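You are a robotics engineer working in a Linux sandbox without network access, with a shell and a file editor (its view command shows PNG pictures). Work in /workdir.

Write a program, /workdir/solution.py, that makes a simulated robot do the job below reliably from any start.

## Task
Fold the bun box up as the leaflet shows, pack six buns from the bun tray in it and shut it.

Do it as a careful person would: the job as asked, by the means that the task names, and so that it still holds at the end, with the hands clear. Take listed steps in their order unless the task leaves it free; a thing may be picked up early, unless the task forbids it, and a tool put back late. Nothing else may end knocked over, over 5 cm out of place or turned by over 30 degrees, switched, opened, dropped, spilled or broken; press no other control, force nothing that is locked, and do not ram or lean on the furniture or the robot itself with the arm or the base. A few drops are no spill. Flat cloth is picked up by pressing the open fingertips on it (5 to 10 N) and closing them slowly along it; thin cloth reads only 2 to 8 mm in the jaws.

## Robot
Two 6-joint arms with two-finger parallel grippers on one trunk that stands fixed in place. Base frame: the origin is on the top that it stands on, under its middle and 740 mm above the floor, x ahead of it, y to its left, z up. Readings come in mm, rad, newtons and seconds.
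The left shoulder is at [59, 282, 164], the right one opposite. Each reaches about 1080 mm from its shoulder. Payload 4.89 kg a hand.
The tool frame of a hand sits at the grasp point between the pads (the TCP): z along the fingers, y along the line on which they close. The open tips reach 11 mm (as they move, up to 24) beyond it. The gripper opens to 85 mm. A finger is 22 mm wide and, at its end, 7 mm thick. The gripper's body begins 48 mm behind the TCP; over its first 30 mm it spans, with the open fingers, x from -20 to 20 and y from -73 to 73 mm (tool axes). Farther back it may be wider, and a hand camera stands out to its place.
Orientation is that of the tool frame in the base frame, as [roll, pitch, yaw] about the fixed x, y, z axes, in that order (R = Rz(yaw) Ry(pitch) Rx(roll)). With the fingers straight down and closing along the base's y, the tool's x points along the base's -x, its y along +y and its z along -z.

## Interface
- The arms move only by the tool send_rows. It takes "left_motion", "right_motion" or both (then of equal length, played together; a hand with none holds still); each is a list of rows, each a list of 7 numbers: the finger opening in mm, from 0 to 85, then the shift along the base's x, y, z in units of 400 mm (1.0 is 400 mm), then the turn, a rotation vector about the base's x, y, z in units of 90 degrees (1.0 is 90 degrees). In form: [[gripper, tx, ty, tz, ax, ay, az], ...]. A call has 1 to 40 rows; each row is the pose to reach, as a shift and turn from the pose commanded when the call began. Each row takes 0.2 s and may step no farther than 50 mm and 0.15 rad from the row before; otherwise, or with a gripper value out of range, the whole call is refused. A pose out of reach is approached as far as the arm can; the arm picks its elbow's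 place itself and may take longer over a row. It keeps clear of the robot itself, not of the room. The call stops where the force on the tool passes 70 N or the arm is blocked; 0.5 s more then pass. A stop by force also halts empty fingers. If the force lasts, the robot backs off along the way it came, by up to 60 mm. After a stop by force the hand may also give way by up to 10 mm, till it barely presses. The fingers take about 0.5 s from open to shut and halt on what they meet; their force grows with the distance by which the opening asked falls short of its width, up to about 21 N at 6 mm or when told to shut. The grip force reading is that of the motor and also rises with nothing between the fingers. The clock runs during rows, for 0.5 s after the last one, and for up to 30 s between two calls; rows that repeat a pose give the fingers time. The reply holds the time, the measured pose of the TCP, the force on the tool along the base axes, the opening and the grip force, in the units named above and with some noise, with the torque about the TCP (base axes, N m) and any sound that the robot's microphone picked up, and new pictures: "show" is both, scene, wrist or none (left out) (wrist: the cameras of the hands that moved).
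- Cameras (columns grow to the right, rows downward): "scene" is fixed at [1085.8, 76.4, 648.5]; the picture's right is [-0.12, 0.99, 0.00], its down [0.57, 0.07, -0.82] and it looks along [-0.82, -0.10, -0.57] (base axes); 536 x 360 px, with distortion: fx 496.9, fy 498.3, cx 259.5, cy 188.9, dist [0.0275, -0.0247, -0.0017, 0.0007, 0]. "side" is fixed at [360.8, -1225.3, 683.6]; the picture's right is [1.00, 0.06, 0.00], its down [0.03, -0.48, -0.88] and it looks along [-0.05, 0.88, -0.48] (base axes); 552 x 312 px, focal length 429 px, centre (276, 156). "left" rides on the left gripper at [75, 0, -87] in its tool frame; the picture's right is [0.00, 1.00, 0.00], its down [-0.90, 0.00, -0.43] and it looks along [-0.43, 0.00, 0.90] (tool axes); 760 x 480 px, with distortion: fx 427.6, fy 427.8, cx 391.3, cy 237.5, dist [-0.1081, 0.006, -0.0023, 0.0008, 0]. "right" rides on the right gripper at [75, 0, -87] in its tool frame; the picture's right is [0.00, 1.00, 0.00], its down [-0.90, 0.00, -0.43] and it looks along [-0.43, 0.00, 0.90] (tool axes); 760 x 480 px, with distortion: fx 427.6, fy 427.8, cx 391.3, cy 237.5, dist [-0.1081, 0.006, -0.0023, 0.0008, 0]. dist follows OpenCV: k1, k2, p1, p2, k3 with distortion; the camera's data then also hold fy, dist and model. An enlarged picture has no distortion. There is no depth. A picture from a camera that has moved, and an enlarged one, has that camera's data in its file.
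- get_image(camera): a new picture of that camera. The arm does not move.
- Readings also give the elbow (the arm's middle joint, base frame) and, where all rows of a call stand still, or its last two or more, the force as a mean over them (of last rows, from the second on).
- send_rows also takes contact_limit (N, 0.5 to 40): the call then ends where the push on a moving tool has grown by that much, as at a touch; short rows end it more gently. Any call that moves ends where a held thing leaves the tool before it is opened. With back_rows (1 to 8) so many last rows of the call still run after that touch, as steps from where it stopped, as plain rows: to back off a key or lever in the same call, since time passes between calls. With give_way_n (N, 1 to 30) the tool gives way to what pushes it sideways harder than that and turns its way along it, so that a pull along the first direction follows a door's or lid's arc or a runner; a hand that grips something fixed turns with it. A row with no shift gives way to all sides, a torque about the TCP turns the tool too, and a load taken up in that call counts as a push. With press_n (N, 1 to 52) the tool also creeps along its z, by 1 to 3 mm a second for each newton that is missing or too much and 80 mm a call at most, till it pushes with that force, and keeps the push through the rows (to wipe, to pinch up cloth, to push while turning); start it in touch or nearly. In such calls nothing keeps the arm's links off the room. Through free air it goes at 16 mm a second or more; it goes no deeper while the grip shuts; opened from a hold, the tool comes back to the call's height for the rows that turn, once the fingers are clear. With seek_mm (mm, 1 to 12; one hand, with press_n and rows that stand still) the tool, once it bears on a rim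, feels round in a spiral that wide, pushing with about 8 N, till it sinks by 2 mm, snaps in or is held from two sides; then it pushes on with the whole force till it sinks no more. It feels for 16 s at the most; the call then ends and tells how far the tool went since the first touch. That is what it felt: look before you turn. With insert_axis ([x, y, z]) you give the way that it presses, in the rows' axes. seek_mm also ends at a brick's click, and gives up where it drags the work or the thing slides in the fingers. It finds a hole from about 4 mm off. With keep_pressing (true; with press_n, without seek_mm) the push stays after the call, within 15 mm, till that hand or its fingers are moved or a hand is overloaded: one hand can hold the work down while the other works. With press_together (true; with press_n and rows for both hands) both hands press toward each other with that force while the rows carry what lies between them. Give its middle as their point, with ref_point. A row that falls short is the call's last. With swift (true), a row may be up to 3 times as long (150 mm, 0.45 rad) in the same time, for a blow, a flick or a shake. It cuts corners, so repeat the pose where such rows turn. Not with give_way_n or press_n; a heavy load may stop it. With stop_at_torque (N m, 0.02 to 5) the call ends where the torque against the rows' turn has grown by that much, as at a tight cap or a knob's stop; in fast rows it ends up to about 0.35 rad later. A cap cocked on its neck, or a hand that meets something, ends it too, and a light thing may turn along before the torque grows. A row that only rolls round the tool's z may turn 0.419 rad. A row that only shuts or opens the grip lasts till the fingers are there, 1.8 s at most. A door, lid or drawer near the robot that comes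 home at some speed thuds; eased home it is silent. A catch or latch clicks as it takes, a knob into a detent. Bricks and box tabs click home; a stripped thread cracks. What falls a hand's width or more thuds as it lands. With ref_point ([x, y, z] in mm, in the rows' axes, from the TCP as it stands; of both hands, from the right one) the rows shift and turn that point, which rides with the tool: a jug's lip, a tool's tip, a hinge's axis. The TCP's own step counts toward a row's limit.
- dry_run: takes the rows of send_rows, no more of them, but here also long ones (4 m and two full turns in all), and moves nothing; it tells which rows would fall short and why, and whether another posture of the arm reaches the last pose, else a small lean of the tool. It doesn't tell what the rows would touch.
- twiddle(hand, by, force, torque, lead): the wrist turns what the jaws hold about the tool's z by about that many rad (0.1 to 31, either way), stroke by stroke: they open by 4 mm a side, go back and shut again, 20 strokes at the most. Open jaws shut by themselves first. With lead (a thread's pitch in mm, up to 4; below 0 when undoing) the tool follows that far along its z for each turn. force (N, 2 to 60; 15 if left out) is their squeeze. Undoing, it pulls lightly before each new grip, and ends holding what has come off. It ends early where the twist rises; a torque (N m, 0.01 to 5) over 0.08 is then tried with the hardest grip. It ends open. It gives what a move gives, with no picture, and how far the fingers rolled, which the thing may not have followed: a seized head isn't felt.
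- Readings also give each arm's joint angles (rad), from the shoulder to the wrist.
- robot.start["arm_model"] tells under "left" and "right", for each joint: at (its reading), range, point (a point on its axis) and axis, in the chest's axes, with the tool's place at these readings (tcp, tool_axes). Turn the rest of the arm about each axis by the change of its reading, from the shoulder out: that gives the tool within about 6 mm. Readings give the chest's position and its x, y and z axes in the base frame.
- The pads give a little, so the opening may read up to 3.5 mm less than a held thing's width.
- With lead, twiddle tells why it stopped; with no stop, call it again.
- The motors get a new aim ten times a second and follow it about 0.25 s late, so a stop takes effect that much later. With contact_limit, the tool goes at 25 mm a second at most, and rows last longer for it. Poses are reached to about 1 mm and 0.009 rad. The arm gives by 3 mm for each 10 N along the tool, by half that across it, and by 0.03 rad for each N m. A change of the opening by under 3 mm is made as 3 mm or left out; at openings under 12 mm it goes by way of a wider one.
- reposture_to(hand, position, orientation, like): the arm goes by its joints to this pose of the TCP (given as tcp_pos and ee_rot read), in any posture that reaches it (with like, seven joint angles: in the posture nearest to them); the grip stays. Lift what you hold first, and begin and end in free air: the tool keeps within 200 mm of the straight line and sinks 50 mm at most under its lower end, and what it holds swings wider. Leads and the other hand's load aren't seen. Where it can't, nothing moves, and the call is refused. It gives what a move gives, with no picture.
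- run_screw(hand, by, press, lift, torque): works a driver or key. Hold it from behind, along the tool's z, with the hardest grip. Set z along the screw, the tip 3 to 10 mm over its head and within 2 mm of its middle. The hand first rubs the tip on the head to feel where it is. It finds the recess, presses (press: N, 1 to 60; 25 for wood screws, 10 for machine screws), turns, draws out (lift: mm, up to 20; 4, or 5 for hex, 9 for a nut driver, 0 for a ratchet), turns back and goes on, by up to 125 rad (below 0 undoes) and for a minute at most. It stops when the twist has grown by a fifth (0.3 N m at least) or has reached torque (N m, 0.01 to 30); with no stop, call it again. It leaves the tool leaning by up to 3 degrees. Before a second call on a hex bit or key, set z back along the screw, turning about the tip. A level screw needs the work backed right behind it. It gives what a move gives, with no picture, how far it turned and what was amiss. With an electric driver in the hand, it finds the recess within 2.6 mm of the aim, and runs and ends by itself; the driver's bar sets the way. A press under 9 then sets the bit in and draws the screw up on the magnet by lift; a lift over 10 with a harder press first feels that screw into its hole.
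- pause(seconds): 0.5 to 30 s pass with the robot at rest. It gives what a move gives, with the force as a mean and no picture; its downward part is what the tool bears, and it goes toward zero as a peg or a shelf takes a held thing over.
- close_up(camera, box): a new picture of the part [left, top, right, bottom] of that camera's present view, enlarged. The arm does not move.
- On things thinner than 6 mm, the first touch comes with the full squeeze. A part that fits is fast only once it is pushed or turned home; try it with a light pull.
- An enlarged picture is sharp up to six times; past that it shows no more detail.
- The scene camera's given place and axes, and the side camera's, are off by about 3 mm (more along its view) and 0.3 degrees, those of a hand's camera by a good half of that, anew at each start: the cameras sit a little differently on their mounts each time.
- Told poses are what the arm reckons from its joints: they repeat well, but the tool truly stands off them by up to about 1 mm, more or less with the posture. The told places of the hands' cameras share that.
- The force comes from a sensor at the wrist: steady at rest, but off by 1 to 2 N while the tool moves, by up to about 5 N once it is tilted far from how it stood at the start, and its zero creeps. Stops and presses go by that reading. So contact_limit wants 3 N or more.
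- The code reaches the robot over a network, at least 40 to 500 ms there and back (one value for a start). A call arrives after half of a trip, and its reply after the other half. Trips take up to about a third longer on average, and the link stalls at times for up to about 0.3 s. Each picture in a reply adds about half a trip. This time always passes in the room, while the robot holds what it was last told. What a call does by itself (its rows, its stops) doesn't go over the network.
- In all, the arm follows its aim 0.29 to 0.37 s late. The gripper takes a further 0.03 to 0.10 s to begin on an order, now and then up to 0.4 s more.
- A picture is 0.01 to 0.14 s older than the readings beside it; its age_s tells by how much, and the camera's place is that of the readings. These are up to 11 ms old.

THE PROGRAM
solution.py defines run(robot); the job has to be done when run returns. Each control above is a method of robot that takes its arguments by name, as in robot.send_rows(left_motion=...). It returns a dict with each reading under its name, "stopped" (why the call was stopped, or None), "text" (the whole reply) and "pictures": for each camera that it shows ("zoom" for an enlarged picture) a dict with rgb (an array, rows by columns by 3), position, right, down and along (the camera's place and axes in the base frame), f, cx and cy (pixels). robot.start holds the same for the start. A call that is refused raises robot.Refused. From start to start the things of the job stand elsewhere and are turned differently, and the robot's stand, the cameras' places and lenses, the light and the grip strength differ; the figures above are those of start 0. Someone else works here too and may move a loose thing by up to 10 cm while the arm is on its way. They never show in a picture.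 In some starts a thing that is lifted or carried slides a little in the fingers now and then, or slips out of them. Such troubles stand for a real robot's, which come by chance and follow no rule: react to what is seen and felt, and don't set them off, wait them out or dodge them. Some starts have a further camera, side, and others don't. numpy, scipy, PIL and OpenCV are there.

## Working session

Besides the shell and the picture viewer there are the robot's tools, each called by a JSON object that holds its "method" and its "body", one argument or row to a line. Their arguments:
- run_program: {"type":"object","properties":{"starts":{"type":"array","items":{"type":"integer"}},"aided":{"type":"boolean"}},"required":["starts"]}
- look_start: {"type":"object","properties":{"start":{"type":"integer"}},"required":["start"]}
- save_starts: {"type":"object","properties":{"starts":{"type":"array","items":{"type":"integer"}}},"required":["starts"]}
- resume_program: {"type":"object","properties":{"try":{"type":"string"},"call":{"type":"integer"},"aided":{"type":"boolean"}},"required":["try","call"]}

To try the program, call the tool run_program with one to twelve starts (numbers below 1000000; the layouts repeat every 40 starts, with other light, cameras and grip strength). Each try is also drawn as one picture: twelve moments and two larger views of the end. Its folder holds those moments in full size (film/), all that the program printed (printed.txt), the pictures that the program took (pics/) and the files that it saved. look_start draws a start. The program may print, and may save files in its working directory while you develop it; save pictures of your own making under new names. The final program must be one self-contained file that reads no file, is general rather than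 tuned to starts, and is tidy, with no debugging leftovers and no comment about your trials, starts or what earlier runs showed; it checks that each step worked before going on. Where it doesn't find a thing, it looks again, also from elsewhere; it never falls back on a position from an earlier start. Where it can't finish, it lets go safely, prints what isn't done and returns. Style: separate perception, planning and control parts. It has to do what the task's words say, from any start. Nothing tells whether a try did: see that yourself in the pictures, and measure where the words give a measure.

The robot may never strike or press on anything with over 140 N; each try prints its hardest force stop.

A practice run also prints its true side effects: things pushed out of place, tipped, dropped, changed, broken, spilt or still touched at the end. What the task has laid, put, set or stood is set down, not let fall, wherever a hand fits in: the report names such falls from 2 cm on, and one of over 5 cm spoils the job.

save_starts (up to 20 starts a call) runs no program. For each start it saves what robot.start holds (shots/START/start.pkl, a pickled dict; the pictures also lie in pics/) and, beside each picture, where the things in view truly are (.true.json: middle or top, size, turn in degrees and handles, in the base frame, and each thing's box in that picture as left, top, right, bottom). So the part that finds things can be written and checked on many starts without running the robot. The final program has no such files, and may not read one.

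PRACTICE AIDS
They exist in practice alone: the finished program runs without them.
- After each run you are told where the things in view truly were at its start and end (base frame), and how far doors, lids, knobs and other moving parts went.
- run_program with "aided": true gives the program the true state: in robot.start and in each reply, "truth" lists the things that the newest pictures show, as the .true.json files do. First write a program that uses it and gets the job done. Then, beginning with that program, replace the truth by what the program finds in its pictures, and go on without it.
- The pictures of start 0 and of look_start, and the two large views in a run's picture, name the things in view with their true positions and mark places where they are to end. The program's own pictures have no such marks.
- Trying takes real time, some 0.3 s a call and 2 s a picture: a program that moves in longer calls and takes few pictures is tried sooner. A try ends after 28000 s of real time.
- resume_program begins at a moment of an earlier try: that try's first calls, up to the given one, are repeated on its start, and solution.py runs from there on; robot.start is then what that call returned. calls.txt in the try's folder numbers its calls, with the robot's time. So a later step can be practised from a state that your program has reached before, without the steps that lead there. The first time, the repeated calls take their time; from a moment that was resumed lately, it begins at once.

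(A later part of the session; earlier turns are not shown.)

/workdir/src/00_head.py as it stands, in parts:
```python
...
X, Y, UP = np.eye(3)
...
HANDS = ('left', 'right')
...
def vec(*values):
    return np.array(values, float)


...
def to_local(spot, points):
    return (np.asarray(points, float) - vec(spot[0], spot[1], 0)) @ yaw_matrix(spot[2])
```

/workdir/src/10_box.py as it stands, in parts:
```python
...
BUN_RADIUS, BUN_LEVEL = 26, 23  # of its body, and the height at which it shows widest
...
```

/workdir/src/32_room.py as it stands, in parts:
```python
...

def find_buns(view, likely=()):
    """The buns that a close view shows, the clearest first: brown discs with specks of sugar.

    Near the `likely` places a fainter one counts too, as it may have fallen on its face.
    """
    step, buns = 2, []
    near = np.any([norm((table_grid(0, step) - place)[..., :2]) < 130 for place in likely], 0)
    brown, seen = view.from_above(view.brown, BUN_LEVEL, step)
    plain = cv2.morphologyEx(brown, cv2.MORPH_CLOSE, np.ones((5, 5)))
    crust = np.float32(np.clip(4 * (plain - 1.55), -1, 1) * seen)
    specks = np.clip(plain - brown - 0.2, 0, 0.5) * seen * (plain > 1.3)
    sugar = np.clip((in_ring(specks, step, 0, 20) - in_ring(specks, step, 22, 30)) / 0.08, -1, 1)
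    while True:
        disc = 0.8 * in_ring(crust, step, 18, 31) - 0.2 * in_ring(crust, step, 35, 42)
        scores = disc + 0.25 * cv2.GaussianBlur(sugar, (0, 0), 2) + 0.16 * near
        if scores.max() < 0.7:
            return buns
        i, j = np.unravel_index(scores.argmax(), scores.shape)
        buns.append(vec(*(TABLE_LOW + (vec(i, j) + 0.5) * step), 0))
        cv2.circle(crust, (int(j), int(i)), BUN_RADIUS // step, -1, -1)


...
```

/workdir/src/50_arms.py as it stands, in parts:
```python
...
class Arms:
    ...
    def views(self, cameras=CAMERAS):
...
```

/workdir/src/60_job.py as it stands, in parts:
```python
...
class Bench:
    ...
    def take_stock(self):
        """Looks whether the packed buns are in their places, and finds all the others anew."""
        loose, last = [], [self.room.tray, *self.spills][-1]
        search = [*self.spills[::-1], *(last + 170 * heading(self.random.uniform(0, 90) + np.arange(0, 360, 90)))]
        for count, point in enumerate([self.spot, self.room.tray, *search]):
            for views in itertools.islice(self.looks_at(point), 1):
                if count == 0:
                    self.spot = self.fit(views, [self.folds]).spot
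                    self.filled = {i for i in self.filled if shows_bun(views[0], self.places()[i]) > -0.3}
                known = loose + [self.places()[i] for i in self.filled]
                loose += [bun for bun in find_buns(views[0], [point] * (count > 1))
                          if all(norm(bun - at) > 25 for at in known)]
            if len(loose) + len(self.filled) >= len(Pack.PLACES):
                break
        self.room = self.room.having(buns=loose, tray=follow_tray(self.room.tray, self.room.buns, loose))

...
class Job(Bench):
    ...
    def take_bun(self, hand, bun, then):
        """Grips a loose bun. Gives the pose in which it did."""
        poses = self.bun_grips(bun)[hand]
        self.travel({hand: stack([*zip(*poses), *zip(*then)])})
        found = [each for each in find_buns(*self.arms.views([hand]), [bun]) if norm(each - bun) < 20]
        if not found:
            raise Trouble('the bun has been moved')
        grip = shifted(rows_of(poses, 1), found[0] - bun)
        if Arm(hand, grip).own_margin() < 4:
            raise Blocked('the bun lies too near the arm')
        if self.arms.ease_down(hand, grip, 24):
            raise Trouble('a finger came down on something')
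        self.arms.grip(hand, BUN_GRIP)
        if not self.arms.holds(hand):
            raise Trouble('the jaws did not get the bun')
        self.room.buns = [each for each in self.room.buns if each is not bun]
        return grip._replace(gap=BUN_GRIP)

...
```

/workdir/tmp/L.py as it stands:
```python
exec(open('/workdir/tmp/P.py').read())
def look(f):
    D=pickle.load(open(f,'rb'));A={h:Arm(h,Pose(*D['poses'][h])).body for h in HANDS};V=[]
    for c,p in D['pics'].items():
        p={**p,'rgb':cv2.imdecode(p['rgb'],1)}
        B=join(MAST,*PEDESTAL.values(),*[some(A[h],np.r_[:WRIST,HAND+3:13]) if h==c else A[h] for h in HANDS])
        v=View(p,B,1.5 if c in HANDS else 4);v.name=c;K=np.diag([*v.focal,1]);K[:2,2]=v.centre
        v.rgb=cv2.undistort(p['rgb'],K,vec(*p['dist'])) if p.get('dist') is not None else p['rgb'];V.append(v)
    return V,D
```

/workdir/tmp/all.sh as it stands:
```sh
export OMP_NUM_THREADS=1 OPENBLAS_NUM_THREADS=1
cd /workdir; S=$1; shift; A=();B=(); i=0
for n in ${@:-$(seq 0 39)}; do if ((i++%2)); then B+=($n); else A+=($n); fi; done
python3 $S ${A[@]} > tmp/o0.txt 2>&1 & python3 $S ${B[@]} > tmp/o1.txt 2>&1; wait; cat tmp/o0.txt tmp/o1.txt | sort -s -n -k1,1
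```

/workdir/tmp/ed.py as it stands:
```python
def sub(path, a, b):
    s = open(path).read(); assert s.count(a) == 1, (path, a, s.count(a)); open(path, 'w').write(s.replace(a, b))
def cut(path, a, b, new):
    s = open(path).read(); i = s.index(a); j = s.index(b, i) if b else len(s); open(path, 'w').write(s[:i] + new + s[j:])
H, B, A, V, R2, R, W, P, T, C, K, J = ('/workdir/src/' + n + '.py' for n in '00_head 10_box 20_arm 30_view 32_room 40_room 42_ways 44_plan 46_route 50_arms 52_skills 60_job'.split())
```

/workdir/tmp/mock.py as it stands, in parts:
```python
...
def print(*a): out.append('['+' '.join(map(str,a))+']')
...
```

View /workdir/tmp/a.png

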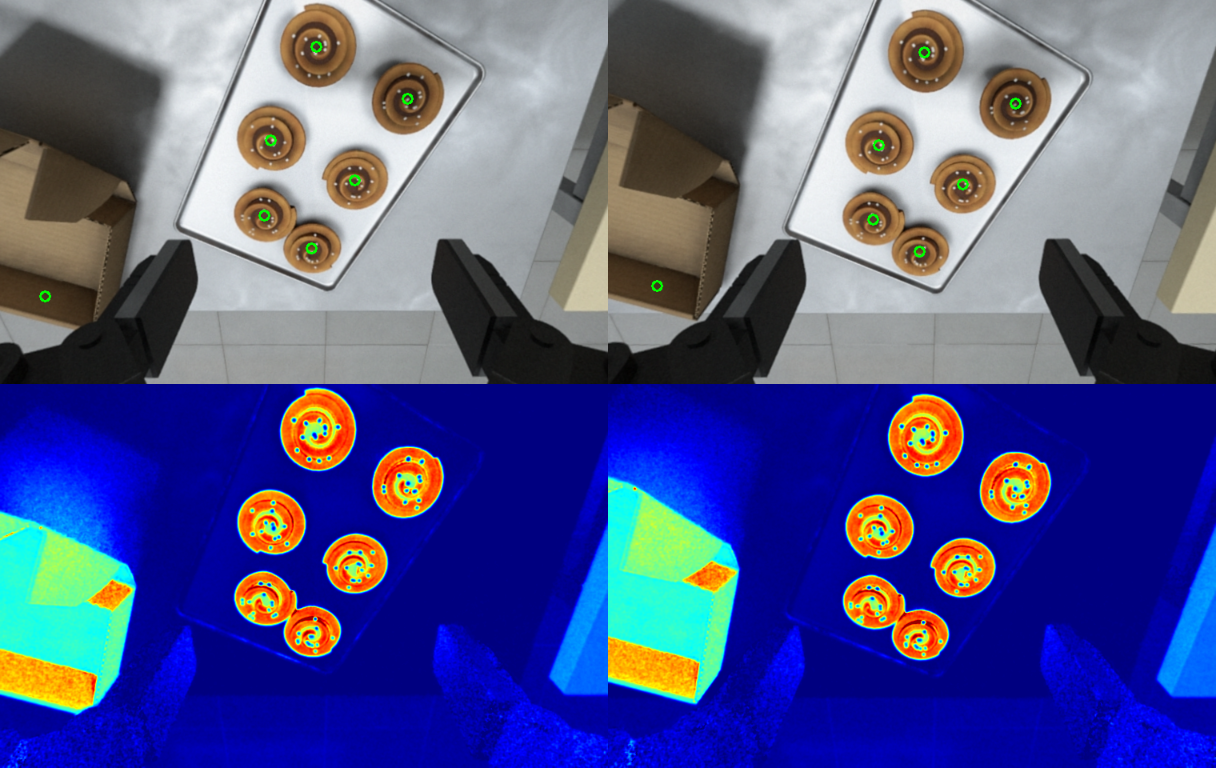

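```bash
cd /workdir/tmp && python3 - <<'E'
from ed import *
sub(R2,'''def find_buns(view, likely=()):
''','''def on_wall(view, box, point):
    """Whether the ray through a point meets a wall of the box, whose shade is as brown as a bun."""
    ray = point - view.origin
    ends = [view.origin + ray * (height - view.origin[2]) / ray[2] for height in (0, 52)]
    inside = (abs(to_local(box, ends))[:, :2] < (97, 70)).all(1)
    return inside[0] != inside[1]


def find_buns(view, box, likely=()):
''')
sub(R2,'''            return buns
''','''            return [bun for bun in buns if not on_wall(view, box, bun + BUN_LEVEL * UP)]
''')
sub(J,"find_buns(views[0], [point] * (count > 1))","find_buns(views[0], self.spot, [point] * (count > 1))")
sub(J,"find_buns(*self.arms.views([hand]), [bun])","find_buns(*self.arms.views([hand]), self.spot, [bun])")
E
cd ..; cat > tmp/ph.py <<'E'
exec(open('/workdir/tmp/L.py').read())
for r,ns in (('066_start402',(38,44,48)),('065_start394',(67,69,72,78,84))):
  for n in ns:
    V,D=look(f'/workdir/runs/{r}/look{n:03d}.pkl'); v=[v for v in V if v.name in HANDS and (r[2]=='6' or v.name=='right')][0]
    foot=v.origin+v.axes[:,2]*-v.origin[2]/v.axes[2,2]
    print(n,[b[:2].tolist() for b in find_buns(v,D['spot'])],'|',[b[:2].tolist() for b in find_buns(v,D['spot'],[foot,vec(259,-169,100)])])
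E
python3 tmp/ph.py; bash tmp/all.sh tmp/mock.py 36 15 2>&1 | cut -c1-400
```

```text
38 [[341.0, 287.0], [301.0, 207.0], [263.0, 329.0], [421.0, 245.0], [381.0, 197.0], [221.0, 249.0]] | [[341.0, 287.0], [301.0, 207.0], [263.0, 329.0], [421.0, 245.0], [381.0, 197.0], [221.0, 249.0]]
44 [[341.0, 287.0], [301.0, 207.0], [263.0, 329.0], [421.0, 245.0], [221.0, 249.0], [381.0, 197.0]] | [[341.0, 287.0], [301.0, 207.0], [263.0, 329.0], [421.0, 245.0], [381.0, 197.0], [221.0, 249.0]]
48 [[263.0, 331.0], [223.0, 251.0], [341.0, 289.0], [301.0, 209.0], [421.0, 247.0], [381.0, 201.0]] | [[223.0, 251.0], [267.0, 329.0], [341.0, 289.0], [301.0, 209.0], [421.0, 247.0], [381.0, 201.0]]
67 [] | [[259.0, -161.0]]
69 [[-203.0, -117.0], [-155.0, -223.0], [-251.0, -139.0], [-223.0, -191.0], [-203.0, -243.0]] | [[-203.0, -117.0], [-155.0, -223.0], [-251.0, -139.0], [-223.0, -191.0], [-203.0, -243.0]]
72 [] | [[255.0, -159.0]]
78 [] | [[255.0, -157.0]]
84 [] | [[253.0, -157.0]]
15 P >l(192,-269,72) rwL >r(42,-169,22) lwR >l(17,-194,22) lbeR rfeL >l(67,-194,12) rbeL >l(-83,-169,-28) lfeR frR >r(-108,-194,-48) flL >r(-58,-219,-83) lwiL >r(-58,-219,-63) rwiR >r(142,-194,-93) baL buL buL buL buL buL buL liR | 255 calls 815s sim, 57s cpu []
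36 P rwL lwR rfeL lfeR rbeL >l(312,-34,97) lbeR frL lwiR >l(362,-34,102) rwiL >l(362,-59,107) flR baR >l(337,-59,102) buL buL buR buR buR buR >l(287,-59,92) liL ~15/10s | 224 calls 719s sim, 50s cpu []
```

```bash
cd /workdir && ./mkd && rm -rf tmp/src_bak_067 && cp -r src tmp/src_bak_067
```

```text
(no output)
```

{"method": "run_program", "body": {
  "starts": [440,445,447,449,450,451,452,454,455,456,459,464]
}}

```text
start 440: the program ran to its end; ended at 1248 s after 606 calls; force stops 0; side effects: none; picture: runs/067_start440/film.png
truly, at the start (base frame, mm): bun box middle [188.0, -233.0, 2.0], turned 13.0 degrees; bun middle [361.0, 187.0, 18.0], turned -74.0 degrees; bun box inside top [188.0, -231.0, 3.0], turned 13.0 degrees; bun middle [502.0, 44.0, 18.0], turned 85.0 degrees; bun middle [416.0, 16.0, 18.0], turned 18.0 degrees; bun middle [474.0, 130.0, 18.0], turned -141.0 degrees; bun middle [446.0, 215.0, 18.0], turned -7.0 degrees; bun middle [388.0, 102.0, 18.0], turned 152.0 degrees; bun tray middle [431.0, 116.0, 6.0], turned 18.0 degrees; bun box right front ear middle [332.0, -303.0, 2.0], turned to -0.0 degrees (shut 90.0, open 0.0)
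truly, at the end (base frame, mm): bun box middle [303.0, -147.0, 2.0], turned 58.0 degrees; bun middle [245.0, -178.0, 17.0], turned 46.0 degrees; bun box inside top [301.0, -146.0, 3.0], turned 58.0 degrees; bun middle [306.0, -82.0, 17.0], turned 106.0 degrees; bun middle [275.0, -131.0, 17.0], turned 56.0 degrees; bun middle [295.0, -208.0, 17.0], turned 175.0 degrees; bun middle [354.0, -112.0, 17.0], turned -122.0 degrees; bun middle [324.0, -160.0, 17.0], turned -54.0 degrees; bun box wall top middle [363.0, -184.0, 53.0], turned to 82.3 degrees (shut 90.0, open 0.0); bun box right front ear middle [400.0, -125.0, 27.0], turned to 89.6 degrees (shut 90.0, open 0.0); bun box front wall middle [366.0, -186.0, 27.0], turned to 89.5 degrees (shut 90.0, open 0.0); bun box inner wall middle [360.0, -182.0, 28.0], turned to 96.8 degrees (shut 90.0, open 0.0); bun box lid flap middle [356.0, -180.0, 29.0], turned to 86.5 degrees (shut 90.0, open 0.0); bun tray middle [431.0, 116.0, 6.0], turned 18.0 degrees; bun box lid middle [297.0, -143.0, 51.0], turned to 93.2 degrees (shut 90.0, open 0.0); bun box right lid wing middle [349.0, -65.0, 32.0], turned to 92.2 degrees (shut 90.0, open 0.0)
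truly, parts that move: bun box right front ear turns from 90 (shut) to 0 (open) degrees: -0 at the start, -67.3 to 144.4 on the way, 89.6 at the end; bun box right side turns from 90 (shut) to 0 (open) degrees: 0 at the start, 0 to 157.4 on the way, 90.1 at the end; bun box right back ear turns from 90 (shut) to 0 (open) degrees: 0 at the start, -67.3 to 146.1 on the way, 89.5 at the end; bun box left lid wing turns from 90 (shut) to 0 (open) degrees: 0 at the start, 0 to 155.1 on the way, 92.4 at the end; bun box left back ear turns from 90 (shut) to 0 (open) degrees: 0 at the start, -68 to 144.9 on the way, 89.5 at the end; bun box left side turns from 90 (shut) to 0 (open) degrees: 0 at the start, 0 to 157.6 on the way, 90.1 at the end; bun box front wall turns from 90 (shut) to 0 (open) degrees: -0 at the start, -0 to 90.5 on the way, 89.5 at the end; bun box wall top turns from 90 (shut) to 0 (open) degrees: -0 at the start, -0 to 97.8 on the way, 82.3 at the end

start 445: the program ran to its end; ended at 1335 s after 667 calls; force stops 0; side effects: none; picture: runs/067_start445/film.png
truly, at the start (base frame, mm): bun box middle [143.0, -253.0, 2.0], turned 41.0 degrees; bun middle [267.0, 19.0, 18.0], turned -15.0 degrees; bun box inside top [142.0, -252.0, 3.0], turned 41.0 degrees; bun middle [315.0, 193.0, 18.0], turned -107.0 degrees; bun middle [402.0, 169.0, 18.0], turned -40.0 degrees; bun middle [291.0, 106.0, 18.0], turned 119.0 degrees; bun middle [354.0, -5.0, 18.0], turned 52.0 degrees; bun middle [378.0, 82.0, 18.0], turned -174.0 degrees; bun box right front ear middle [302.0, -248.0, 2.0], turned to -0.0 degrees (shut 90.0, open 0.0); bun tray middle [334.0, 94.0, 6.0], turned -15.0 degrees; bun box inner wall middle [245.0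, -372.0, 2.0], turned to -0.0 degrees (shut 90.0, open 0.0); bun box wall top middle [227.0, -351.0, 2.0], turned to -0.0 degrees (shut 90.0, open 0.0)
truly, at the end (base frame, mm): bun box middle [-277.0, -241.0, 2.0], turned -59.0 degrees; bun middle [-276.0, -177.0, 17.0], turned -50.0 degrees; bun box inside top [-275.0, -241.0, 3.0], turned -59.0 degrees; bun middle [-217.0, -277.0, 17.0], turned 74.0 degrees; bun middle [-247.0, -227.0, 17.0], turned 7.0 degrees; bun middle [-326.0, -206.0, 17.0], turned 143.0 degrees; bun middle [-267.0, -305.0, 17.0], turned -149.0 degrees; bun middle [-297.0, -256.0, 17.0], turned -94.0 degrees; bun tray middle [334.0, 94.0, 6.0], turned -15.0 degrees
truly, parts that move: bun box right front ear turns from 90 (shut) to 0 (open) degrees: -0 at the start, -65 to 144.4 on the way, 89.6 at the end; bun box inner wall turns from 90 (shut) to 0 (open) degrees: -0 at the start, -0.1 to 108.9 on the way, 92.4 at the end; bun box wall top turns from 90 (shut) to 0 (open) degrees: -0 at the start, -0.1 to 97.4 on the way, 86.8 at the end; bun box front wall turns from 90 (shut) to 0 (open) degrees: -0 at the start, -0.3 to 90.4 on the way, 89.4 at the end; bun box right side turns from 90 (shut) to 0 (open) degrees: 0 at the start, 0 to 156.7 on the way, 90 at the end; bun box right back ear turns from 90 (shut) to 0 (open) degrees: 0 at the start, -65 to 142 on the way, 89.5 at the end; bun box right lid wing turns from 90 (shut) to 0 (open) degrees: 0 at the start, 0 to 155.3 on the way, 92.4 at the end; bun box back wall turns from 90 (shut) to 0 (open) degrees: -0 at the start, -0.6 to 90.5 on the way, 87.6 at the end

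start 447: the program ran to its end; ended at 1244 s after 571 calls; force stops 0; side effects: none; picture: runs/067_start447/film.png
truly, at the start (base frame, mm): bun box middle [225.0, -55.0, 2.0], turned 27.0 degrees; bun middle [529.0, 257.0, 18.0], turned 172.0 degrees; bun box inside top [224.0, -53.0, 3.0], turned 27.0 degrees; bun middle [516.0, 168.0, 18.0], turned -54.0 degrees; bun middle [440.0, 270.0, 18.0], turned -121.0 degrees; bun middle [503.0, 79.0, 18.0], turned 80.0 degrees; bun middle [427.0, 181.0, 18.0], turned 13.0 degrees; bun middle [414.0, 92.0, 18.0], turned 147.0 degrees; bun tray middle [472.0, 175.0, 6.0], turned 172.0 degrees; bun box right front ear middle [381.0, -87.0, 2.0], turned to -0.0 degrees (shut 90.0, open 0.0); bun box right side middle [335.0, 2.0, 2.0], turned to 0.0 degrees (shut 90.0, open 0.0); bun box inner wall middle [297.0, -195.0, 2.0], turned to -0.0 degrees (shut 90.0, open 0.0); bun box wall top middle [284.0, -169.0, 2.0], turned to -0.0 degrees (shut 90.0, open 0.0); bun box front wall middle [270.0, -144.0, 2.0], turned to -0.0 degrees (shut 90.0, open 0.0); bun box right back ear middle [290.0, 90.0, 2.0], turned to 0.0 degrees (shut 90.0, open 0.0); bun box right lid wing middle [235.0, 173.0, 2.0], turned to 0.0 degrees (shut 90.0, open 0.0)
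truly, at the end (base frame, mm): bun box middle [325.0, -84.0, 2.0], turned 82.0 degrees; bun middle [287.0, -136.0, 17.0], turned 171.0 degrees; bun box inside top [323.0, -84.0, 3.0], turned 82.0 degrees; bun middle [302.0, -23.0, 17.0], turned 55.0 degrees; bun middle [295.0, -80.0, 17.0], turned -7.0 degrees; bun middle [344.0, -144.0, 17.0], turned -94.0 degrees; bun middle [359.0, -29.0, 17.0], turned 173.0 degrees; bun middle [354.0, -87.0, 17.0], turned 135.0 degrees; bun box wall top middle [395.0, -94.0, 53.0], turned to 86.7 degrees (shut 90.0, open 0.0); bun box front wall middle [398.0, -94.0, 27.0], turned to 89.4 degrees (shut 90.0, open 0.0); bun box right front ear middle [404.0, -25.0, 27.0], turned to 89.6 degrees (shut 90.0, open 0.0); bun box inner wall middle [391.0, -93.0, 28.0], turned to 92.5 degrees (shut 90.0, open 0.0); bun box lid flap middle [387.0, -93.0, 29.0], turned to 86.5 degrees (shut 90.0, open 0.0); bun box left front ear middle [386.0, -163.0, 27.0], turned to 89.6 degrees (shut 90.0, open 0.0); bun tray middle [472.0, 175.0, 6.0], turned 172.0 degrees; bun box lid middle [318.0, -83.0, 51.0], turned to 93.3 degrees (shut 90.0, open 0.0)
truly, parts that move: bun box right front ear turns from 90 (shut) to 0 (open) degrees: -0 at the start, -68.3 to 144.2 on the way, 89.6 at the end; bun box right side turns from 90 (shut) to 0 (open) degrees: 0 at the start, 0 to 157.7 on the way, 90 at the end; bun box inner wall turns from 90 (shut) to 0 (open) degrees: -0 at the start, -0 to 109.2 on the way, 92.5 at the end; bun box wall top turns from 90 (shut) to 0 (open) degrees: -0 at the start, -0 to 97.4 on the way, 86.7 at the end; bun box front wall turns from 90 (shut) to 0 (open) degrees: -0 at the start, -0 to 90.3 on the way,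 89.4 at the end; bun box right back ear turns from 90 (shut) to 0 (open) degrees: 0 at the start, -68.3 to 144.2 on the way, 89.5 at the end; bun box right lid wing turns from 90 (shut) to 0 (open) degrees: 0 at the start, 0 to 155.3 on the way, 92.6 at the end; bun box back wall turns from 90 (shut) to 0 (open) degrees: -0 at the start, -0.2 to 90.5 on the way, 87.6 at the end

start 449: the program ran to its end; ended at 291 s after 162 calls; force stops 0; side effects: none; picture: runs/067_start449/film.png
truly, at the start (base frame, mm): bun box middle [84.0, -156.0, 2.0], turned 51.0 degrees; bun middle [474.0, 163.0, 18.0], turned -47.0 degrees; bun box inside top [82.0, -155.0, 3.0], turned 51.0 degrees; bun middle [406.0, -4.0, 18.0], turned 45.0 degrees; bun middle [357.0, 114.0, 18.0], turned 112.0 degrees; bun middle [391.0, 197.0, 18.0], turned -114.0 degrees; bun middle [323.0, 30.0, 18.0], turned -22.0 degrees; bun middle [440.0, 80.0, 18.0], turned 179.0 degrees; spelt name plate middle [753.0, 583.0, 28.0], turned 45.0 degrees; wheat name plate middle [714.0, 622.0, 28.0], turned 45.0 degrees; rye starter jar middle [661.0, 675.0, 49.0], turned 45.0 degrees; bun tray middle [399.0, 97.0, 6.0], turned -22.0 degrees; bun box right front ear middle [239.0, -121.0, 2.0], turned to -0.0 degrees (shut 90.0, open 0.0); wheat starter jar middle [594.0, 742.0, 49.0], turned 45.0 degrees
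truly, at the end (base frame, mm): bun box middle [84.0, -156.0, 2.0], turned 51.0 degrees; bun middle [474.0, 163.0, 18.0], turned -47.0 degrees; bun box inside top [82.0, -155.0, 3.0], turned 51.0 degrees; bun middle [406.0, -4.0, 18.0], turned 45.0 degrees; bun middle [357.0, 114.0, 18.0], turned 112.0 degrees; bun middle [391.0, 197.0, 18.0], turned -114.0 degrees; bun middle [323.0, 30.0, 18.0], turned -22.0 degrees; bun middle [440.0, 80.0, 18.0], turned 179.0 degrees; spelt name plate middle [753.0, 583.0, 28.0], turned 45.0 degrees; wheat name plate middle [714.0, 622.0, 28.0], turned 45.0 degrees; rye starter jar middle [661.0, 675.0, 49.0], turned 45.0 degrees; bun tray middle [399.0, 97.0, 6.0], turned -22.0 degrees; bun box right front ear middle [239.0, -121.0, 2.0], turned to -0.0 degrees (shut 90.0, open 0.0); wheat starter jar middle [594.0, 742.0, 49.0], turned 45.0 degrees
truly, parts that move: bun box right front ear turns from 90 (shut) to 0 (open) degrees: -0 at the start, -0 to -0 on the way, -0 at the end; bun box inner wall turns from 90 (shut) to 0 (open) degrees: -0 at the start, -0 to -0 on the way, -0 at the end; bun box wall top turns from 90 (shut) to 0 (open) degrees: -0 at the start, -0 to -0 on the way, -0 at the end; bun box front wall turns from 90 (shut) to 0 (open) degrees: -0 at the start, -0 to -0 on the way, -0 at the end; bun box right side turns from 90 (shut) to 0 (open) degrees: 0 at the start, 0 to 0 on the way, 0 at the end; bun box left side turns from 90 (shut) to 0 (open) degrees: 0 at the start, 0 to 0 on the way, 0 at the end; bun box back wall turns from 90 (shut) to 0 (open) degrees: -0 at the start, -0 to -0 on the way, -0 at the end; bun box left front ear turns from 90 (shut) to 0 (open) degrees: -0 at the start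, -0 to -0 on the way, -0 at the end

start 450: the program ran to its end; ended at 2102 s after 706 calls; force stops 0; side effects: none; picture: runs/067_start450/film.png
truly, at the start (base frame, mm): bun box middle [143.0, -176.0, 2.0], turned 38.0 degrees; bun middle [346.0, 119.0, 18.0], turned 12.0 degrees; bun box inside top [142.0, -175.0, 3.0], turned 38.0 degrees; bun middle [299.0, 43.0, 18.0], turned 79.0 degrees; bun middle [376.0, -4.0, 18.0], turned -147.0 degrees; bun middle [222.0, 90.0, 18.0], turned -55.0 degrees; bun middle [423.0, 72.0, 18.0], turned 146.0 degrees; bun middle [270.0, 166.0, 18.0], turned -122.0 degrees; bun box right front ear middle [302.0, -179.0, 2.0], turned to -0.0 degrees (shut 90.0, open 0.0); bun tray middle [323.0, 81.0, 6.0], turned -122.0 degrees; bun box inner wall middle [239.0, -300.0, 2.0], turned to -0.0 degrees (shut 90.0, open 0.0); bun box wall top middle [221.0, -278.0, 2.0], turned to -0.0 degrees (shut 90.0, open 0.0); bun box front wall middle [204.0, -255.0, 2.0], turned to -0.0 degrees (shut 90.0, open 0.0); bun box right side middle [241.0, -100.0, 2.0], turned to 0.0 degrees (shut 90.0, open 0.0)
truly, at the end (base frame, mm): bun box middle [142.0, -174.0, 2.0], turned -103.0 degrees; bun middle [186.0, -125.0, 17.0], turned 7.0 degrees; bun box inside top [144.0, -174.0, 3.0], turned -103.0 degrees; bun middle [161.0, -236.0, 17.0], turned -73.0 degrees; bun middle [173.0, -180.0, 17.0], turned -174.0 degrees; bun middle [129.0, -113.0, 17.0], turned -43.0 degrees; bun middle [119.0, -171.0, 17.0], turned 114.0 degrees; bun middle [106.0, -227.0, 17.0], turned -103.0 degrees; bun tray middle [323.0, 81.0, 6.0], turned -122.0 degrees; bun box back wall middle [216.0, -190.0, 27.0], turned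 to 87.6 degrees (shut 90.0, open 0.0); bun box right back ear middle [196.0, -258.0, 27.0], turned to 89.5 degrees (shut 90.0, open 0.0); bun box left back ear middle [227.0, -121.0, 27.0], turned to 89.5 degrees (shut 90.0, open 0.0); bun box lid middle [149.0, -175.0, 51.0], turned to 93.3 degrees (shut 90.0, open 0.0)
truly, parts that move: bun box right front ear turns from 90 (shut) to 0 (open) degrees: -0 at the start, -69 to 147.5 on the way, 89.6 at the end; bun box inner wall turns from 90 (shut) to 0 (open) degrees: -0 at the start, -0 to 109.1 on the way, 95.5 at the end; bun box wall top turns from 90 (shut) to 0 (open) degrees: -0 at the start, -0 to 97.2 on the way, 83.7 at the end; bun box front wall turns from 90 (shut) to 0 (open) degrees: -0 at the start, -0 to 90.4 on the way, 89.5 at the end; bun box right side turns from 90 (shut) to 0 (open) degrees: 0 at the start, 0 to 157.9 on the way, 90 at the end; bun box right back ear turns from 90 (shut) to 0 (open) degrees: 0 at the start, -69 to 144.9 on the way, 89.5 at the end; bun box right lid wing turns from 90 (shut) to 0 (open) degrees: 0 at the start, 0 to 155.4 on the way, 92.7 at the end; bun box back wall turns from 90 (shut) to 0 (open) degrees: -0 at the start, -0.1 to 90.5 on the way, 87.6 at the end

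start 451: the program ran to its end; ended at 1254 s after 595 calls; force stops 0; side effects: none; picture: runs/067_start451/film.png
truly, at the start (base frame, mm): bun box middle [60.0, -200.0, 2.0], turned 25.0 degrees; bun middle [320.0, 51.0, 18.0], turned 111.0 degrees; bun box inside top [59.0, -198.0, 3.0], turned 25.0 degrees; bun middle [403.0, 17.0, 18.0], turned 178.0 degrees; bun middle [285.0, -32.0, 18.0], turned -23.0 degrees; bun middle [437.0, 100.0, 18.0], turned -48.0 degrees; bun middle [354.0, 134.0, 18.0], turned -115.0 degrees; bun middle [368.0, -66.0, 18.0], turned 44.0 degrees; bun tray middle [361.0, 34.0, 6.0], turned -23.0 degrees; bun box right front ear middle [215.0, -239.0, 2.0], turned to -0.0 degrees (shut 90.0, open 0.0)
truly, at the end (base frame, mm): bun box middle [166.0, -194.0, 2.0], turned -110.0 degrees; bun middle [211.0, -150.0, 17.0], turned -88.0 degrees; bun box inside top [168.0, -194.0, 3.0], turned -110.0 degrees; bun middle [173.0, -258.0, 17.0], turned 23.0 degrees; bun middle [194.0, -203.0, 17.0], turned 93.0 degrees; bun middle [154.0, -129.0, 17.0], turned 142.0 degrees; bun middle [117.0, -238.0, 17.0], turned -136.0 degrees; bun middle [138.0, -183.0, 17.0], turned -98.0 degrees; bun tray middle [361.0, 34.0, 6.0], turned -23.0 degrees; bun box back wall middle [236.0, -220.0, 27.0], turned to 87.6 degrees (shut 90.0, open 0.0); bun box right back ear middle [208.0, -284.0, 27.0], turned to 89.5 degrees (shut 90.0, open 0.0); bun box left back ear middle [257.0, -153.0, 27.0], turned to 89.7 degrees (shut 90.0, open 0.0); bun box lid middle [173.0, -196.0, 51.0], turned to 93.7 degrees (shut 90.0, open 0.0)
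truly, parts that move: bun box right front ear turns from 90 (shut) to 0 (open) degrees: -0 at the start, -68.2 to 151.3 on the way, 89.6 at the end; bun box right side turns from 90 (shut) to 0 (open) degrees: 0 at the start, 0 to 157.7 on the way, 90.2 at the end; bun box inner wall turns from 90 (shut) to 0 (open) degrees: -0 at the start, -0 to 108.6 on the way, 92.6 at the end; bun box wall top turns from 90 (shut) to 0 (open) degrees: -0 at the start, -0 to 97.2 on the way, 86.5 at the end; bun box front wall turns from 90 (shut) to 0 (open) degrees: -0 at the start, -0 to 90.4 on the way, 89.4 at the end; bun box right back ear turns from 90 (shut) to 0 (open) degrees: 0 at the start, -68.2 to 144.3 on the way, 89.5 at the end; bun box back wall turns from 90 (shut) to 0 (open) degrees: -0 at the start, -0.3 to 90.5 on the way, 87.6 at the end; bun box right lid wing turns from 90 (shut) to 0 (open) degrees: 0 at the start, 0 to 155 on the way, 92.4 at the end

start 452: the program ran to its end; ended at 1167 s after 589 calls; force stops 0; side effects: none; picture: runs/067_start452/film.png
truly, at the start (base frame, mm): bun box middle [109.0, -226.0, 2.0], turned 38.0 degrees; bun middle [260.0, 64.0, 18.0], turned -6.0 degrees; bun box inside top [108.0, -225.0, 3.0], turned 38.0 degrees; bun middle [319.0, 177.0, 18.0], turned 61.0 degrees; bun middle [346.0, 91.0, 18.0], turned 128.0 degrees; bun middle [405.0, 203.0, 18.0], turned -165.0 degrees; bun middle [432.0, 117.0, 18.0], turned -98.0 degrees; bun middle [233.0, 150.0, 18.0], turned -73.0 degrees; spelt name plate middle [753.0, 583.0, 28.0], turned 45.0 degrees; wheat name plate middle [714.0, 622.0, 28.0], turned 45.0 degrees; rye starter jar middle [661.0, 675.0, 49.0], turned 45.0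 degrees; rye name plate middle [824.0, 654.0, 28.0], turned 45.0 degrees
truly, at the end (base frame, mm): bun box middle [210.0, -132.0, 2.0], turned -82.0 degrees; bun middle [235.0, -71.0, 17.0], turned 63.0 degrees; bun box inside top [212.0, -131.0, 3.0], turned -82.0 degrees; bun middle [250.0, -185.0, 17.0], turned 105.0 degrees; bun middle [242.0, -128.0, 17.0], turned 38.0 degrees; bun middle [177.0, -80.0, 17.0], turned -149.0 degrees; bun middle [191.0, -193.0, 17.0], turned 128.0 degrees; bun middle [184.0, -134.0, 17.0], turned 158.0 degrees
truly, parts that move: bun box right front ear turns from 90 (shut) to 0 (open) degrees: -0 at the start, -68.1 to 142 on the way, 89.6 at the end; bun box right side turns from 90 (shut) to 0 (open) degrees: 0 at the start, 0 to 157.6 on the way, 89.8 at the end; bun box right back ear turns from 90 (shut) to 0 (open) degrees: 0 at the start, -68.1 to 143.3 on the way, 89.5 at the end; bun box back wall turns from 90 (shut) to 0 (open) degrees: -0 at the start, -0.5 to 90.5 on the way, 87.6 at the end; bun box front wall turns from 90 (shut) to 0 (open) degrees: -0 at the start, -0 to 90.5 on the way, 89.5 at the end; bun box right lid wing turns from 90 (shut) to 0 (open) degrees: 0 at the start, 0 to 155.4 on the way, 92.6 at the end; bun box wall top turns from 90 (shut) to 0 (open) degrees: -0 at the start, -0 to 97.3 on the way, 84.9 at the end; bun box lid turns from 90 (shut) to 0 (open) degrees: 0 at the start, -0.1 to 93.7 on the way, 93.7 at the end

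start 454: the program ran to its end; ended at 1246 s after 583 calls; force stops 0; side effects: none; picture: runs/067_start454/film.png
truly, at the start (base frame, mm): bun box middle [153.0, -260.0, 2.0], turned 53.0 degrees; bun middle [361.0, -27.0, 18.0], turned 33.0 degrees; bun box inside top [152.0, -259.0, 3.0], turned 53.0 degrees; bun middle [386.0, 97.0, 18.0], turned -126.0 degrees; bun middle [311.0, 48.0, 18.0], turned 167.0 degrees; bun middle [262.0, 123.0, 18.0], turned -59.0 degrees; bun middle [337.0, 173.0, 18.0], turned 8.0 degrees; bun middle [436.0, 22.0, 18.0], turned 100.0 degrees; bun tray middle [349.0, 73.0, 6.0], turned 33.0 degrees; bun box inner wall middle [279.0, -354.0, 2.0], turned to -0.0 degrees (shut 90.0, open 0.0); bun box right front ear middle [308.0, -221.0, 2.0], turned to -0.0 degrees (shut 90.0, open 0.0); bun box wall top middle [256.0, -337.0, 2.0], turned to -0.0 degrees (shut 90.0, open 0.0)
truly, at the end (base frame, mm): bun box middle [160.0, -180.0, 2.0], turned -107.0 degrees; bun middle [207.0, -135.0, 17.0], turned -29.0 degrees; bun box inside top [161.0, -180.0, 3.0], turned -107.0 degrees; bun middle [175.0, -244.0, 17.0], turned -115.0 degrees; bun middle [191.0, -190.0, 17.0], turned -91.0 degrees; bun middle [152.0, -119.0, 17.0], turned 71.0 degrees; bun middle [119.0, -228.0, 17.0], turned -158.0 degrees; bun middle [136.0, -174.0, 17.0], turned -40.0 degrees; bun tray middle [349.0, 73.0, 6.0], turned 33.0 degrees
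truly, parts that move: bun box inner wall turns from 90 (shut) to 0 (open) degrees: -0 at the start, -0 to 109.1 on the way, 93.8 at the end; bun box right front ear turns from 90 (shut) to 0 (open) degrees: -0 at the start, -66 to 147.4 on the way, 89.6 at the end; bun box wall top turns from 90 (shut) to 0 (open) degrees: -0 at the start, -0 to 97.5 on the way, 85.4 at the end; bun box front wall turns from 90 (shut) to 0 (open) degrees: -0 at the start, -0 to 90.5 on the way, 89.5 at the end; bun box left lid wing turns from 90 (shut) to 0 (open) degrees: 0 at the start, 0 to 155 on the way, 92.5 at the end; bun box left back ear turns from 90 (shut) to 0 (open) degrees: 0 at the start, -65.8 to 147.7 on the way, 89.5 at the end; bun box lid flap turns from 90 (shut) to 0 (open) degrees: 0 at the start, 0 to 110.2 on the way, 86.5 at the end; bun box lid turns from 90 (shut) to 0 (open) degrees: -0 at the start, -0.1 to 93.2 on the way, 93.2 at the end

start 455: the program ran to its end; ended at 1447 s after 641 calls; force stops 0; side effects: none; picture: runs/067_start455/film.png
truly, at the start (base frame, mm): bun box middle [67.0, -194.0, 2.0], turned 72.0 degrees; bun middle [360.0, 0.0, 18.0], turned 93.0 degrees; bun box inside top [65.0, -194.0, 3.0], turned 72.0 degrees; bun middle [255.0, 172.0, 18.0], turned -108.0 degrees; bun middle [352.0, 90.0, 18.0], turned -41.0 degrees; bun middle [270.0, -8.0, 18.0], turned 160.0 degrees; bun middle [263.0, 82.0, 18.0], turned 26.0 degrees; bun middle [345.0, 179.0, 18.0], turned -175.0 degrees; bun tray middle [308.0, 86.0, 6.0], turned -175.0 degrees; spelt name plate middle [682.0, 583.0, 28.0], turned 45.0 degrees
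truly, at the end (base frame, mm): bun box middle [-249.0, -237.0, 2.0], turned -59.0 degrees; bun middle [-253.0, -172.0, 17.0], turned 118.0 degrees; bun box inside top [-248.0, -237.0, 3.0], turned -59.0 degrees; bun middle [-192.0, -268.0, 17.0], turned 68.0 degrees; bun middle [-220.0, -221.0, 17.0], turned 49.0 degrees; bun middle [-300.0, -201.0, 17.0], turned -168.0 degrees; bun middle [-240.0, -300.0, 17.0], turned -100.0 degrees; bun middle [-270.0, -251.0, 17.0], turned 124.0 degrees; bun tray middle [307.0, 86.0, 6.0], turned -175.0 degrees
truly, parts that move: bun box back wall turns from 90 (shut) to 0 (open) degrees: -0 at the start, -0.4 to 90.5 on the way, 87.6 at the end; bun box left side turns from 90 (shut) to 0 (open) degrees: 0 at the start, 0 to 157.4 on the way, 89.6 at the end; bun box front wall turns from 90 (shut) to 0 (open) degrees: -0 at the start, -0 to 90.5 on the way, 89.5 at the end; bun box right side turns from 90 (shut) to 0 (open) degrees: 0 at the start, 0 to 157.1 on the way, 89.7 at the end; bun box left back ear turns from 90 (shut) to 0 (open) degrees: 0 at the start, -67.2 to 143.3 on the way, 89.4 at the end; bun box right back ear turns from 90 (shut) to 0 (open) degrees: 0 at the start, -66.5 to 140.4 on the way, 89.4 at the end; bun box wall top turns from 90 (shut) to 0 (open) degrees: -0 at the start, -0 to 97.4 on the way, 83.9 at the end; bun box lid turns from 90 (shut) to 0 (open) degrees: 0 at the start, -0.1 to 93.7 on the way, 93.7 at the end

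start 456: the program ran to its end; ended at 1391 s after 634 calls; force stops 0; side effects: none; picture: runs/067_start456/film.png
truly, at the start (base frame, mm): bun box middle [18.0, -211.0, 2.0], turned 33.0 degrees; bun middle [253.0, -13.0, 18.0], turned 46.0 degrees; bun box inside top [17.0, -210.0, 3.0], turned 33.0 degrees; bun middle [374.0, 121.0, 18.0], turned 138.0 degrees; bun middle [307.0, 181.0, 18.0], turned -155.0 degrees; bun middle [314.0, 54.0, 18.0], turned -88.0 degrees; bun middle [187.0, 48.0, 18.0], turned 113.0 degrees; bun middle [247.0, 114.0, 18.0], turned -21.0 degrees; bun tray middle [280.0, 84.0, 6.0], turned 138.0 degrees
truly, at the end (base frame, mm): bun box middle [-253.0, -249.0, 2.0], turned -58.0 degrees; bun middle [-256.0, -182.0, 17.0], turned 176.0 degrees; bun box inside top [-252.0, -248.0, 3.0], turned -58.0 degrees; bun middle [-193.0, -281.0, 17.0], turned 3.0 degrees; bun middle [-224.0, -231.0, 17.0], turned -109.0 degrees; bun middle [-302.0, -213.0, 17.0], turned -147.0 degrees; bun middle [-240.0, -312.0, 17.0], turned 179.0 degrees; bun middle [-271.0, -263.0, 17.0], turned 63.0 degrees; bun tray middle [280.0, 84.0, 6.0], turned 138.0 degrees
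truly, parts that move: bun box right front ear turns from 90 (shut) to 0 (open) degrees: -0 at the start, -68 to 145.1 on the way, 89.6 at the end; bun box inner wall turns from 90 (shut) to 0 (open) degrees: -0 at the start, -0 to 108.9 on the way, 96 at the end; bun box right side turns from 90 (shut) to 0 (open) degrees: 0 at the start, 0 to 157.6 on the way, 89.7 at the end; bun box right back ear turns from 90 (shut) to 0 (open) degrees: 0 at the start, -68 to 144.9 on the way, 89.4 at the end; bun box back wall turns from 90 (shut) to 0 (open) degrees: -0 at the start, -0.4 to 90.5 on the way, 87.5 at the end; bun box right lid wing turns from 90 (shut) to 0 (open) degrees: 0 at the start, 0 to 154 on the way, 91.8 at the end; bun box lid turns from 90 (shut) to 0 (open) degrees: 0 at the start, 0 to 92.5 on the way, 92.5 at the end; bun box front wall turns from 90 (shut) to 0 (open) degrees: -0 at the start, -0 to 90.5 on the way, 89.5 at the end

start 459: the program ran to its end; ended at 1153 s after 614 calls; force stops 0; side effects: none; picture: runs/067_start459/film.png
truly, at the start (base frame, mm): bun box middle [110.0, -208.0, 2.0], turned 22.0 degrees; bun middle [440.0, 197.0, 18.0], turned 176.0 degrees; bun box inside top [109.0, -207.0, 3.0], turned 22.0 degrees; bun middle [298.0, 53.0, 18.0], turned 17.0 degrees; bun middle [383.0, 83.0, 18.0], turned -117.0 degrees; bun middle [354.0, 168.0, 18.0], turned -50.0 degrees; bun middle [469.0, 112.0, 18.0], turned 109.0 degrees; bun middle [269.0, 139.0, 18.0], turned 84.0 degrees; spelt name plate middle [753.0, 583.0, 28.0], turned 45.0 degrees; wheat name plate middle [714.0, 622.0, 28.0], turned 45.0 degrees; bun tray middle [369.0, 125.0, 6.0], turned 109.0 degrees; rye starter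 jar middle [661.0, 675.0, 49.0], turned 45.0 degrees; bun box right front ear middle [262.0, -255.0, 2.0], turned to -0.0 degrees (shut 90.0, open 0.0); bun box right side middle [225.0, -162.0, 2.0], turned to 0.0 degrees (shut 90.0, open 0.0)
truly, at the end (base frame, mm): bun box middle [273.0, -201.0, 2.0], turned 47.0 degrees; bun middle [211.0, -220.0, 17.0], turned 34.0 degrees; bun box inside top [272.0, -200.0, 3.0], turned 47.0 degrees; bun middle [291.0, -136.0, 17.0], turned -176.0 degrees; bun middle [250.0, -179.0, 17.0], turned 42.0 degrees; bun middle [253.0, -260.0, 17.0], turned 49.0 degrees; bun middle [332.0, -178.0, 17.0], turned 66.0 degrees; bun middle [290.0, -221.0, 17.0], turned 117.0 degrees; bun box right front ear middle [373.0, -199.0, 27.0], turned to 89.6 degrees (shut 90.0, open 0.0); bun box wall top middle [325.0, -250.0, 53.0], turned to 85.1 degrees (shut 90.0, open 0.0); bun box right lid wing middle [335.0, -130.0, 32.0], turned to 92.0 degrees (shut 90.0, open 0.0); bun box right side middle [341.0, -129.0, 27.0], turned to 90.0 degrees (shut 90.0, open 0.0); bun box front wall middle [328.0, -252.0, 27.0], turned to 89.5 degrees (shut 90.0, open 0.0); bun box inner wall middle [322.0, -247.0, 28.0], turned to 94.1 degrees (shut 90.0, open 0.0); bun box lid flap middle [319.0, -244.0, 30.0], turned to 86.6 degrees (shut 90.0, open 0.0); bun box lid middle [268.0, -196.0, 52.0], turned to 93.1 degrees (shut 90.0, open 0.0)
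truly, parts that move: bun box right front ear turns from 90 (shut) to 0 (open) degrees: -0 at the start, -68.1 to 145 on the way, 89.6 at the end; bun box right side turns from 90 (shut) to 0 (open) degrees: 0 at the start, 0 to 157.6 on the way, 90 at the end; bun box right back ear turns from 90 (shut) to 0 (open) degrees: 0 at the start, -68 to 146.1 on the way, 89.5 at the end; bun box left back ear turns from 90 (shut) to 0 (open) degrees: 0 at the start, -67.7 to 145.5 on the way, 89.4 at the end; bun box left lid wing turns from 90 (shut) to 0 (open) degrees: 0 at the start, 0 to 155.4 on the way, 92.6 at the end; bun box left side turns from 90 (shut) to 0 (open) degrees: 0 at the start, 0 to 157.5 on the way, 89.5 at the end; bun box lid turns from 90 (shut) to 0 (open) degrees: 0 at the start, -0.1 to 93.1 on the way, 93.1 at the end; bun box back wall turns from 90 (shut) to 0 (open) degrees: -0 at the start, -0.3 to 90.5 on the way, 87.6 at the end

start 464: the program ran to its end; ended at 1162 s after 584 calls; force stops 0; side effects: none; picture: runs/067_start464/film.png
truly, at the start (base frame, mm): bun box middle [85.0, -190.0, 2.0], turned 17.0 degrees; bun middle [259.0, 72.0, 18.0], turned -12.0 degrees; bun box inside top [85.0, -189.0, 3.0], turned 17.0 degrees; bun middle [418.0, 196.0, 18.0], turned -171.0 degrees; bun middle [436.0, 107.0, 18.0], turned -104.0 degrees; bun middle [330.0, 178.0, 18.0], turned 55.0 degrees; bun middle [348.0, 90.0, 18.0], turned 122.0 degrees; bun middle [242.0, 160.0, 18.0], turned -79.0 degrees; spelt name plate middle [753.0, 583.0, 28.0], turned 45.0 degrees; wheat name plate middle [714.0, 622.0, 28.0], turned 45.0 degrees; rye starter jar middle [661.0, 675.0, 49.0], turned 45.0 degrees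; rye name plate middle [824.0, 654.0, 28.0], turned 45.0 degrees; parts board middle [700.0, 707.0, 10.0], turned 45.0 degrees; wheat starter jar middle [594.0, 742.0, 49.0], turned 45.0 degrees; barley name plate middle [785.0, 693.0, 28.0], turned 45.0 degrees; spelt starter jar middle [732.0, 746.0, 49.0], turned 45.0 degrees
truly, at the end (base frame, mm): bun box middle [306.0, -121.0, 2.0], turned 82.0 degrees; bun middle [266.0, -172.0, 17.0], turned 41.0 degrees; bun box inside top [304.0, -121.0, 3.0], turned 82.0 degrees; bun middle [283.0, -59.0, 17.0], turned 100.0 degrees; bun middle [273.0, -117.0, 17.0], turned -128.0 degrees; bun middle [323.0, -181.0, 17.0], turned 20.0 degrees; bun middle [340.0, -66.0, 17.0], turned 149.0 degrees; bun middle [331.0, -125.0, 17.0], turned 152.0 degrees; spelt name plate middle [753.0, 583.0, 28.0], turned 45.0 degrees; wheat name plate middle [714.0, 622.0, 28.0], turned 45.0 degrees; rye starter jar middle [661.0, 675.0, 49.0], turned 45.0 degrees; bun box wall top middle [376.0, -131.0, 53.0], turned to 83.3 degrees (shut 90.0, open 0.0); bun box left front ear middle [366.0, -200.0, 27.0], turned to 89.6 degrees (shut 90.0, open 0.0); rye name plate middle [824.0, 654.0, 28.0], turned 45.0 degrees; bun box front wall middle [379.0, -131.0, 27.0], turned to 89.5 degrees (shut 90.0, open 0.0); wheat starter jar middle [594.0, 742.0, 49.0], turned 45.0 degrees
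truly, parts that move: bun box right front ear turns from 90 (shut) to 0 (open) degrees: -0 at the start, -64.7 to 147.1 on the way, 89.6 at the end; bun box right side turns from 90 (shut) to 0 (open) degrees: 0 at the start, 0 to 156.6 on the way, 90 at the end; bun box back wall turns from 90 (shut) to 0 (open) degrees: -0 at the start, -0.5 to 90.5 on the way, 87.6 at the end; bun box lid turns from 90 (shut) to 0 (open) degrees: 0 at the start, -0.1 to 93.5 on the way, 93.5 at the end; bun box left back ear turns from 90 (shut) to 0 (open) degrees: 0 at the start, -66.5 to 143.9 on the way, 89.4 at the end; bun box right back ear turns from 90 (shut) to 0 (open) degrees: 0 at the start, -64.7 to 145.2 on the way, 89.5 at the end; bun box left lid wing turns from 90 (shut) to 0 (open) degrees: 0 at the start, 0 to 154 on the way, 91.8 at the end; bun box right lid wing turns from 90 (shut) to 0 (open) degrees: 0 at the start, 0 to 154.8 on the way, 92.2 at the end
```

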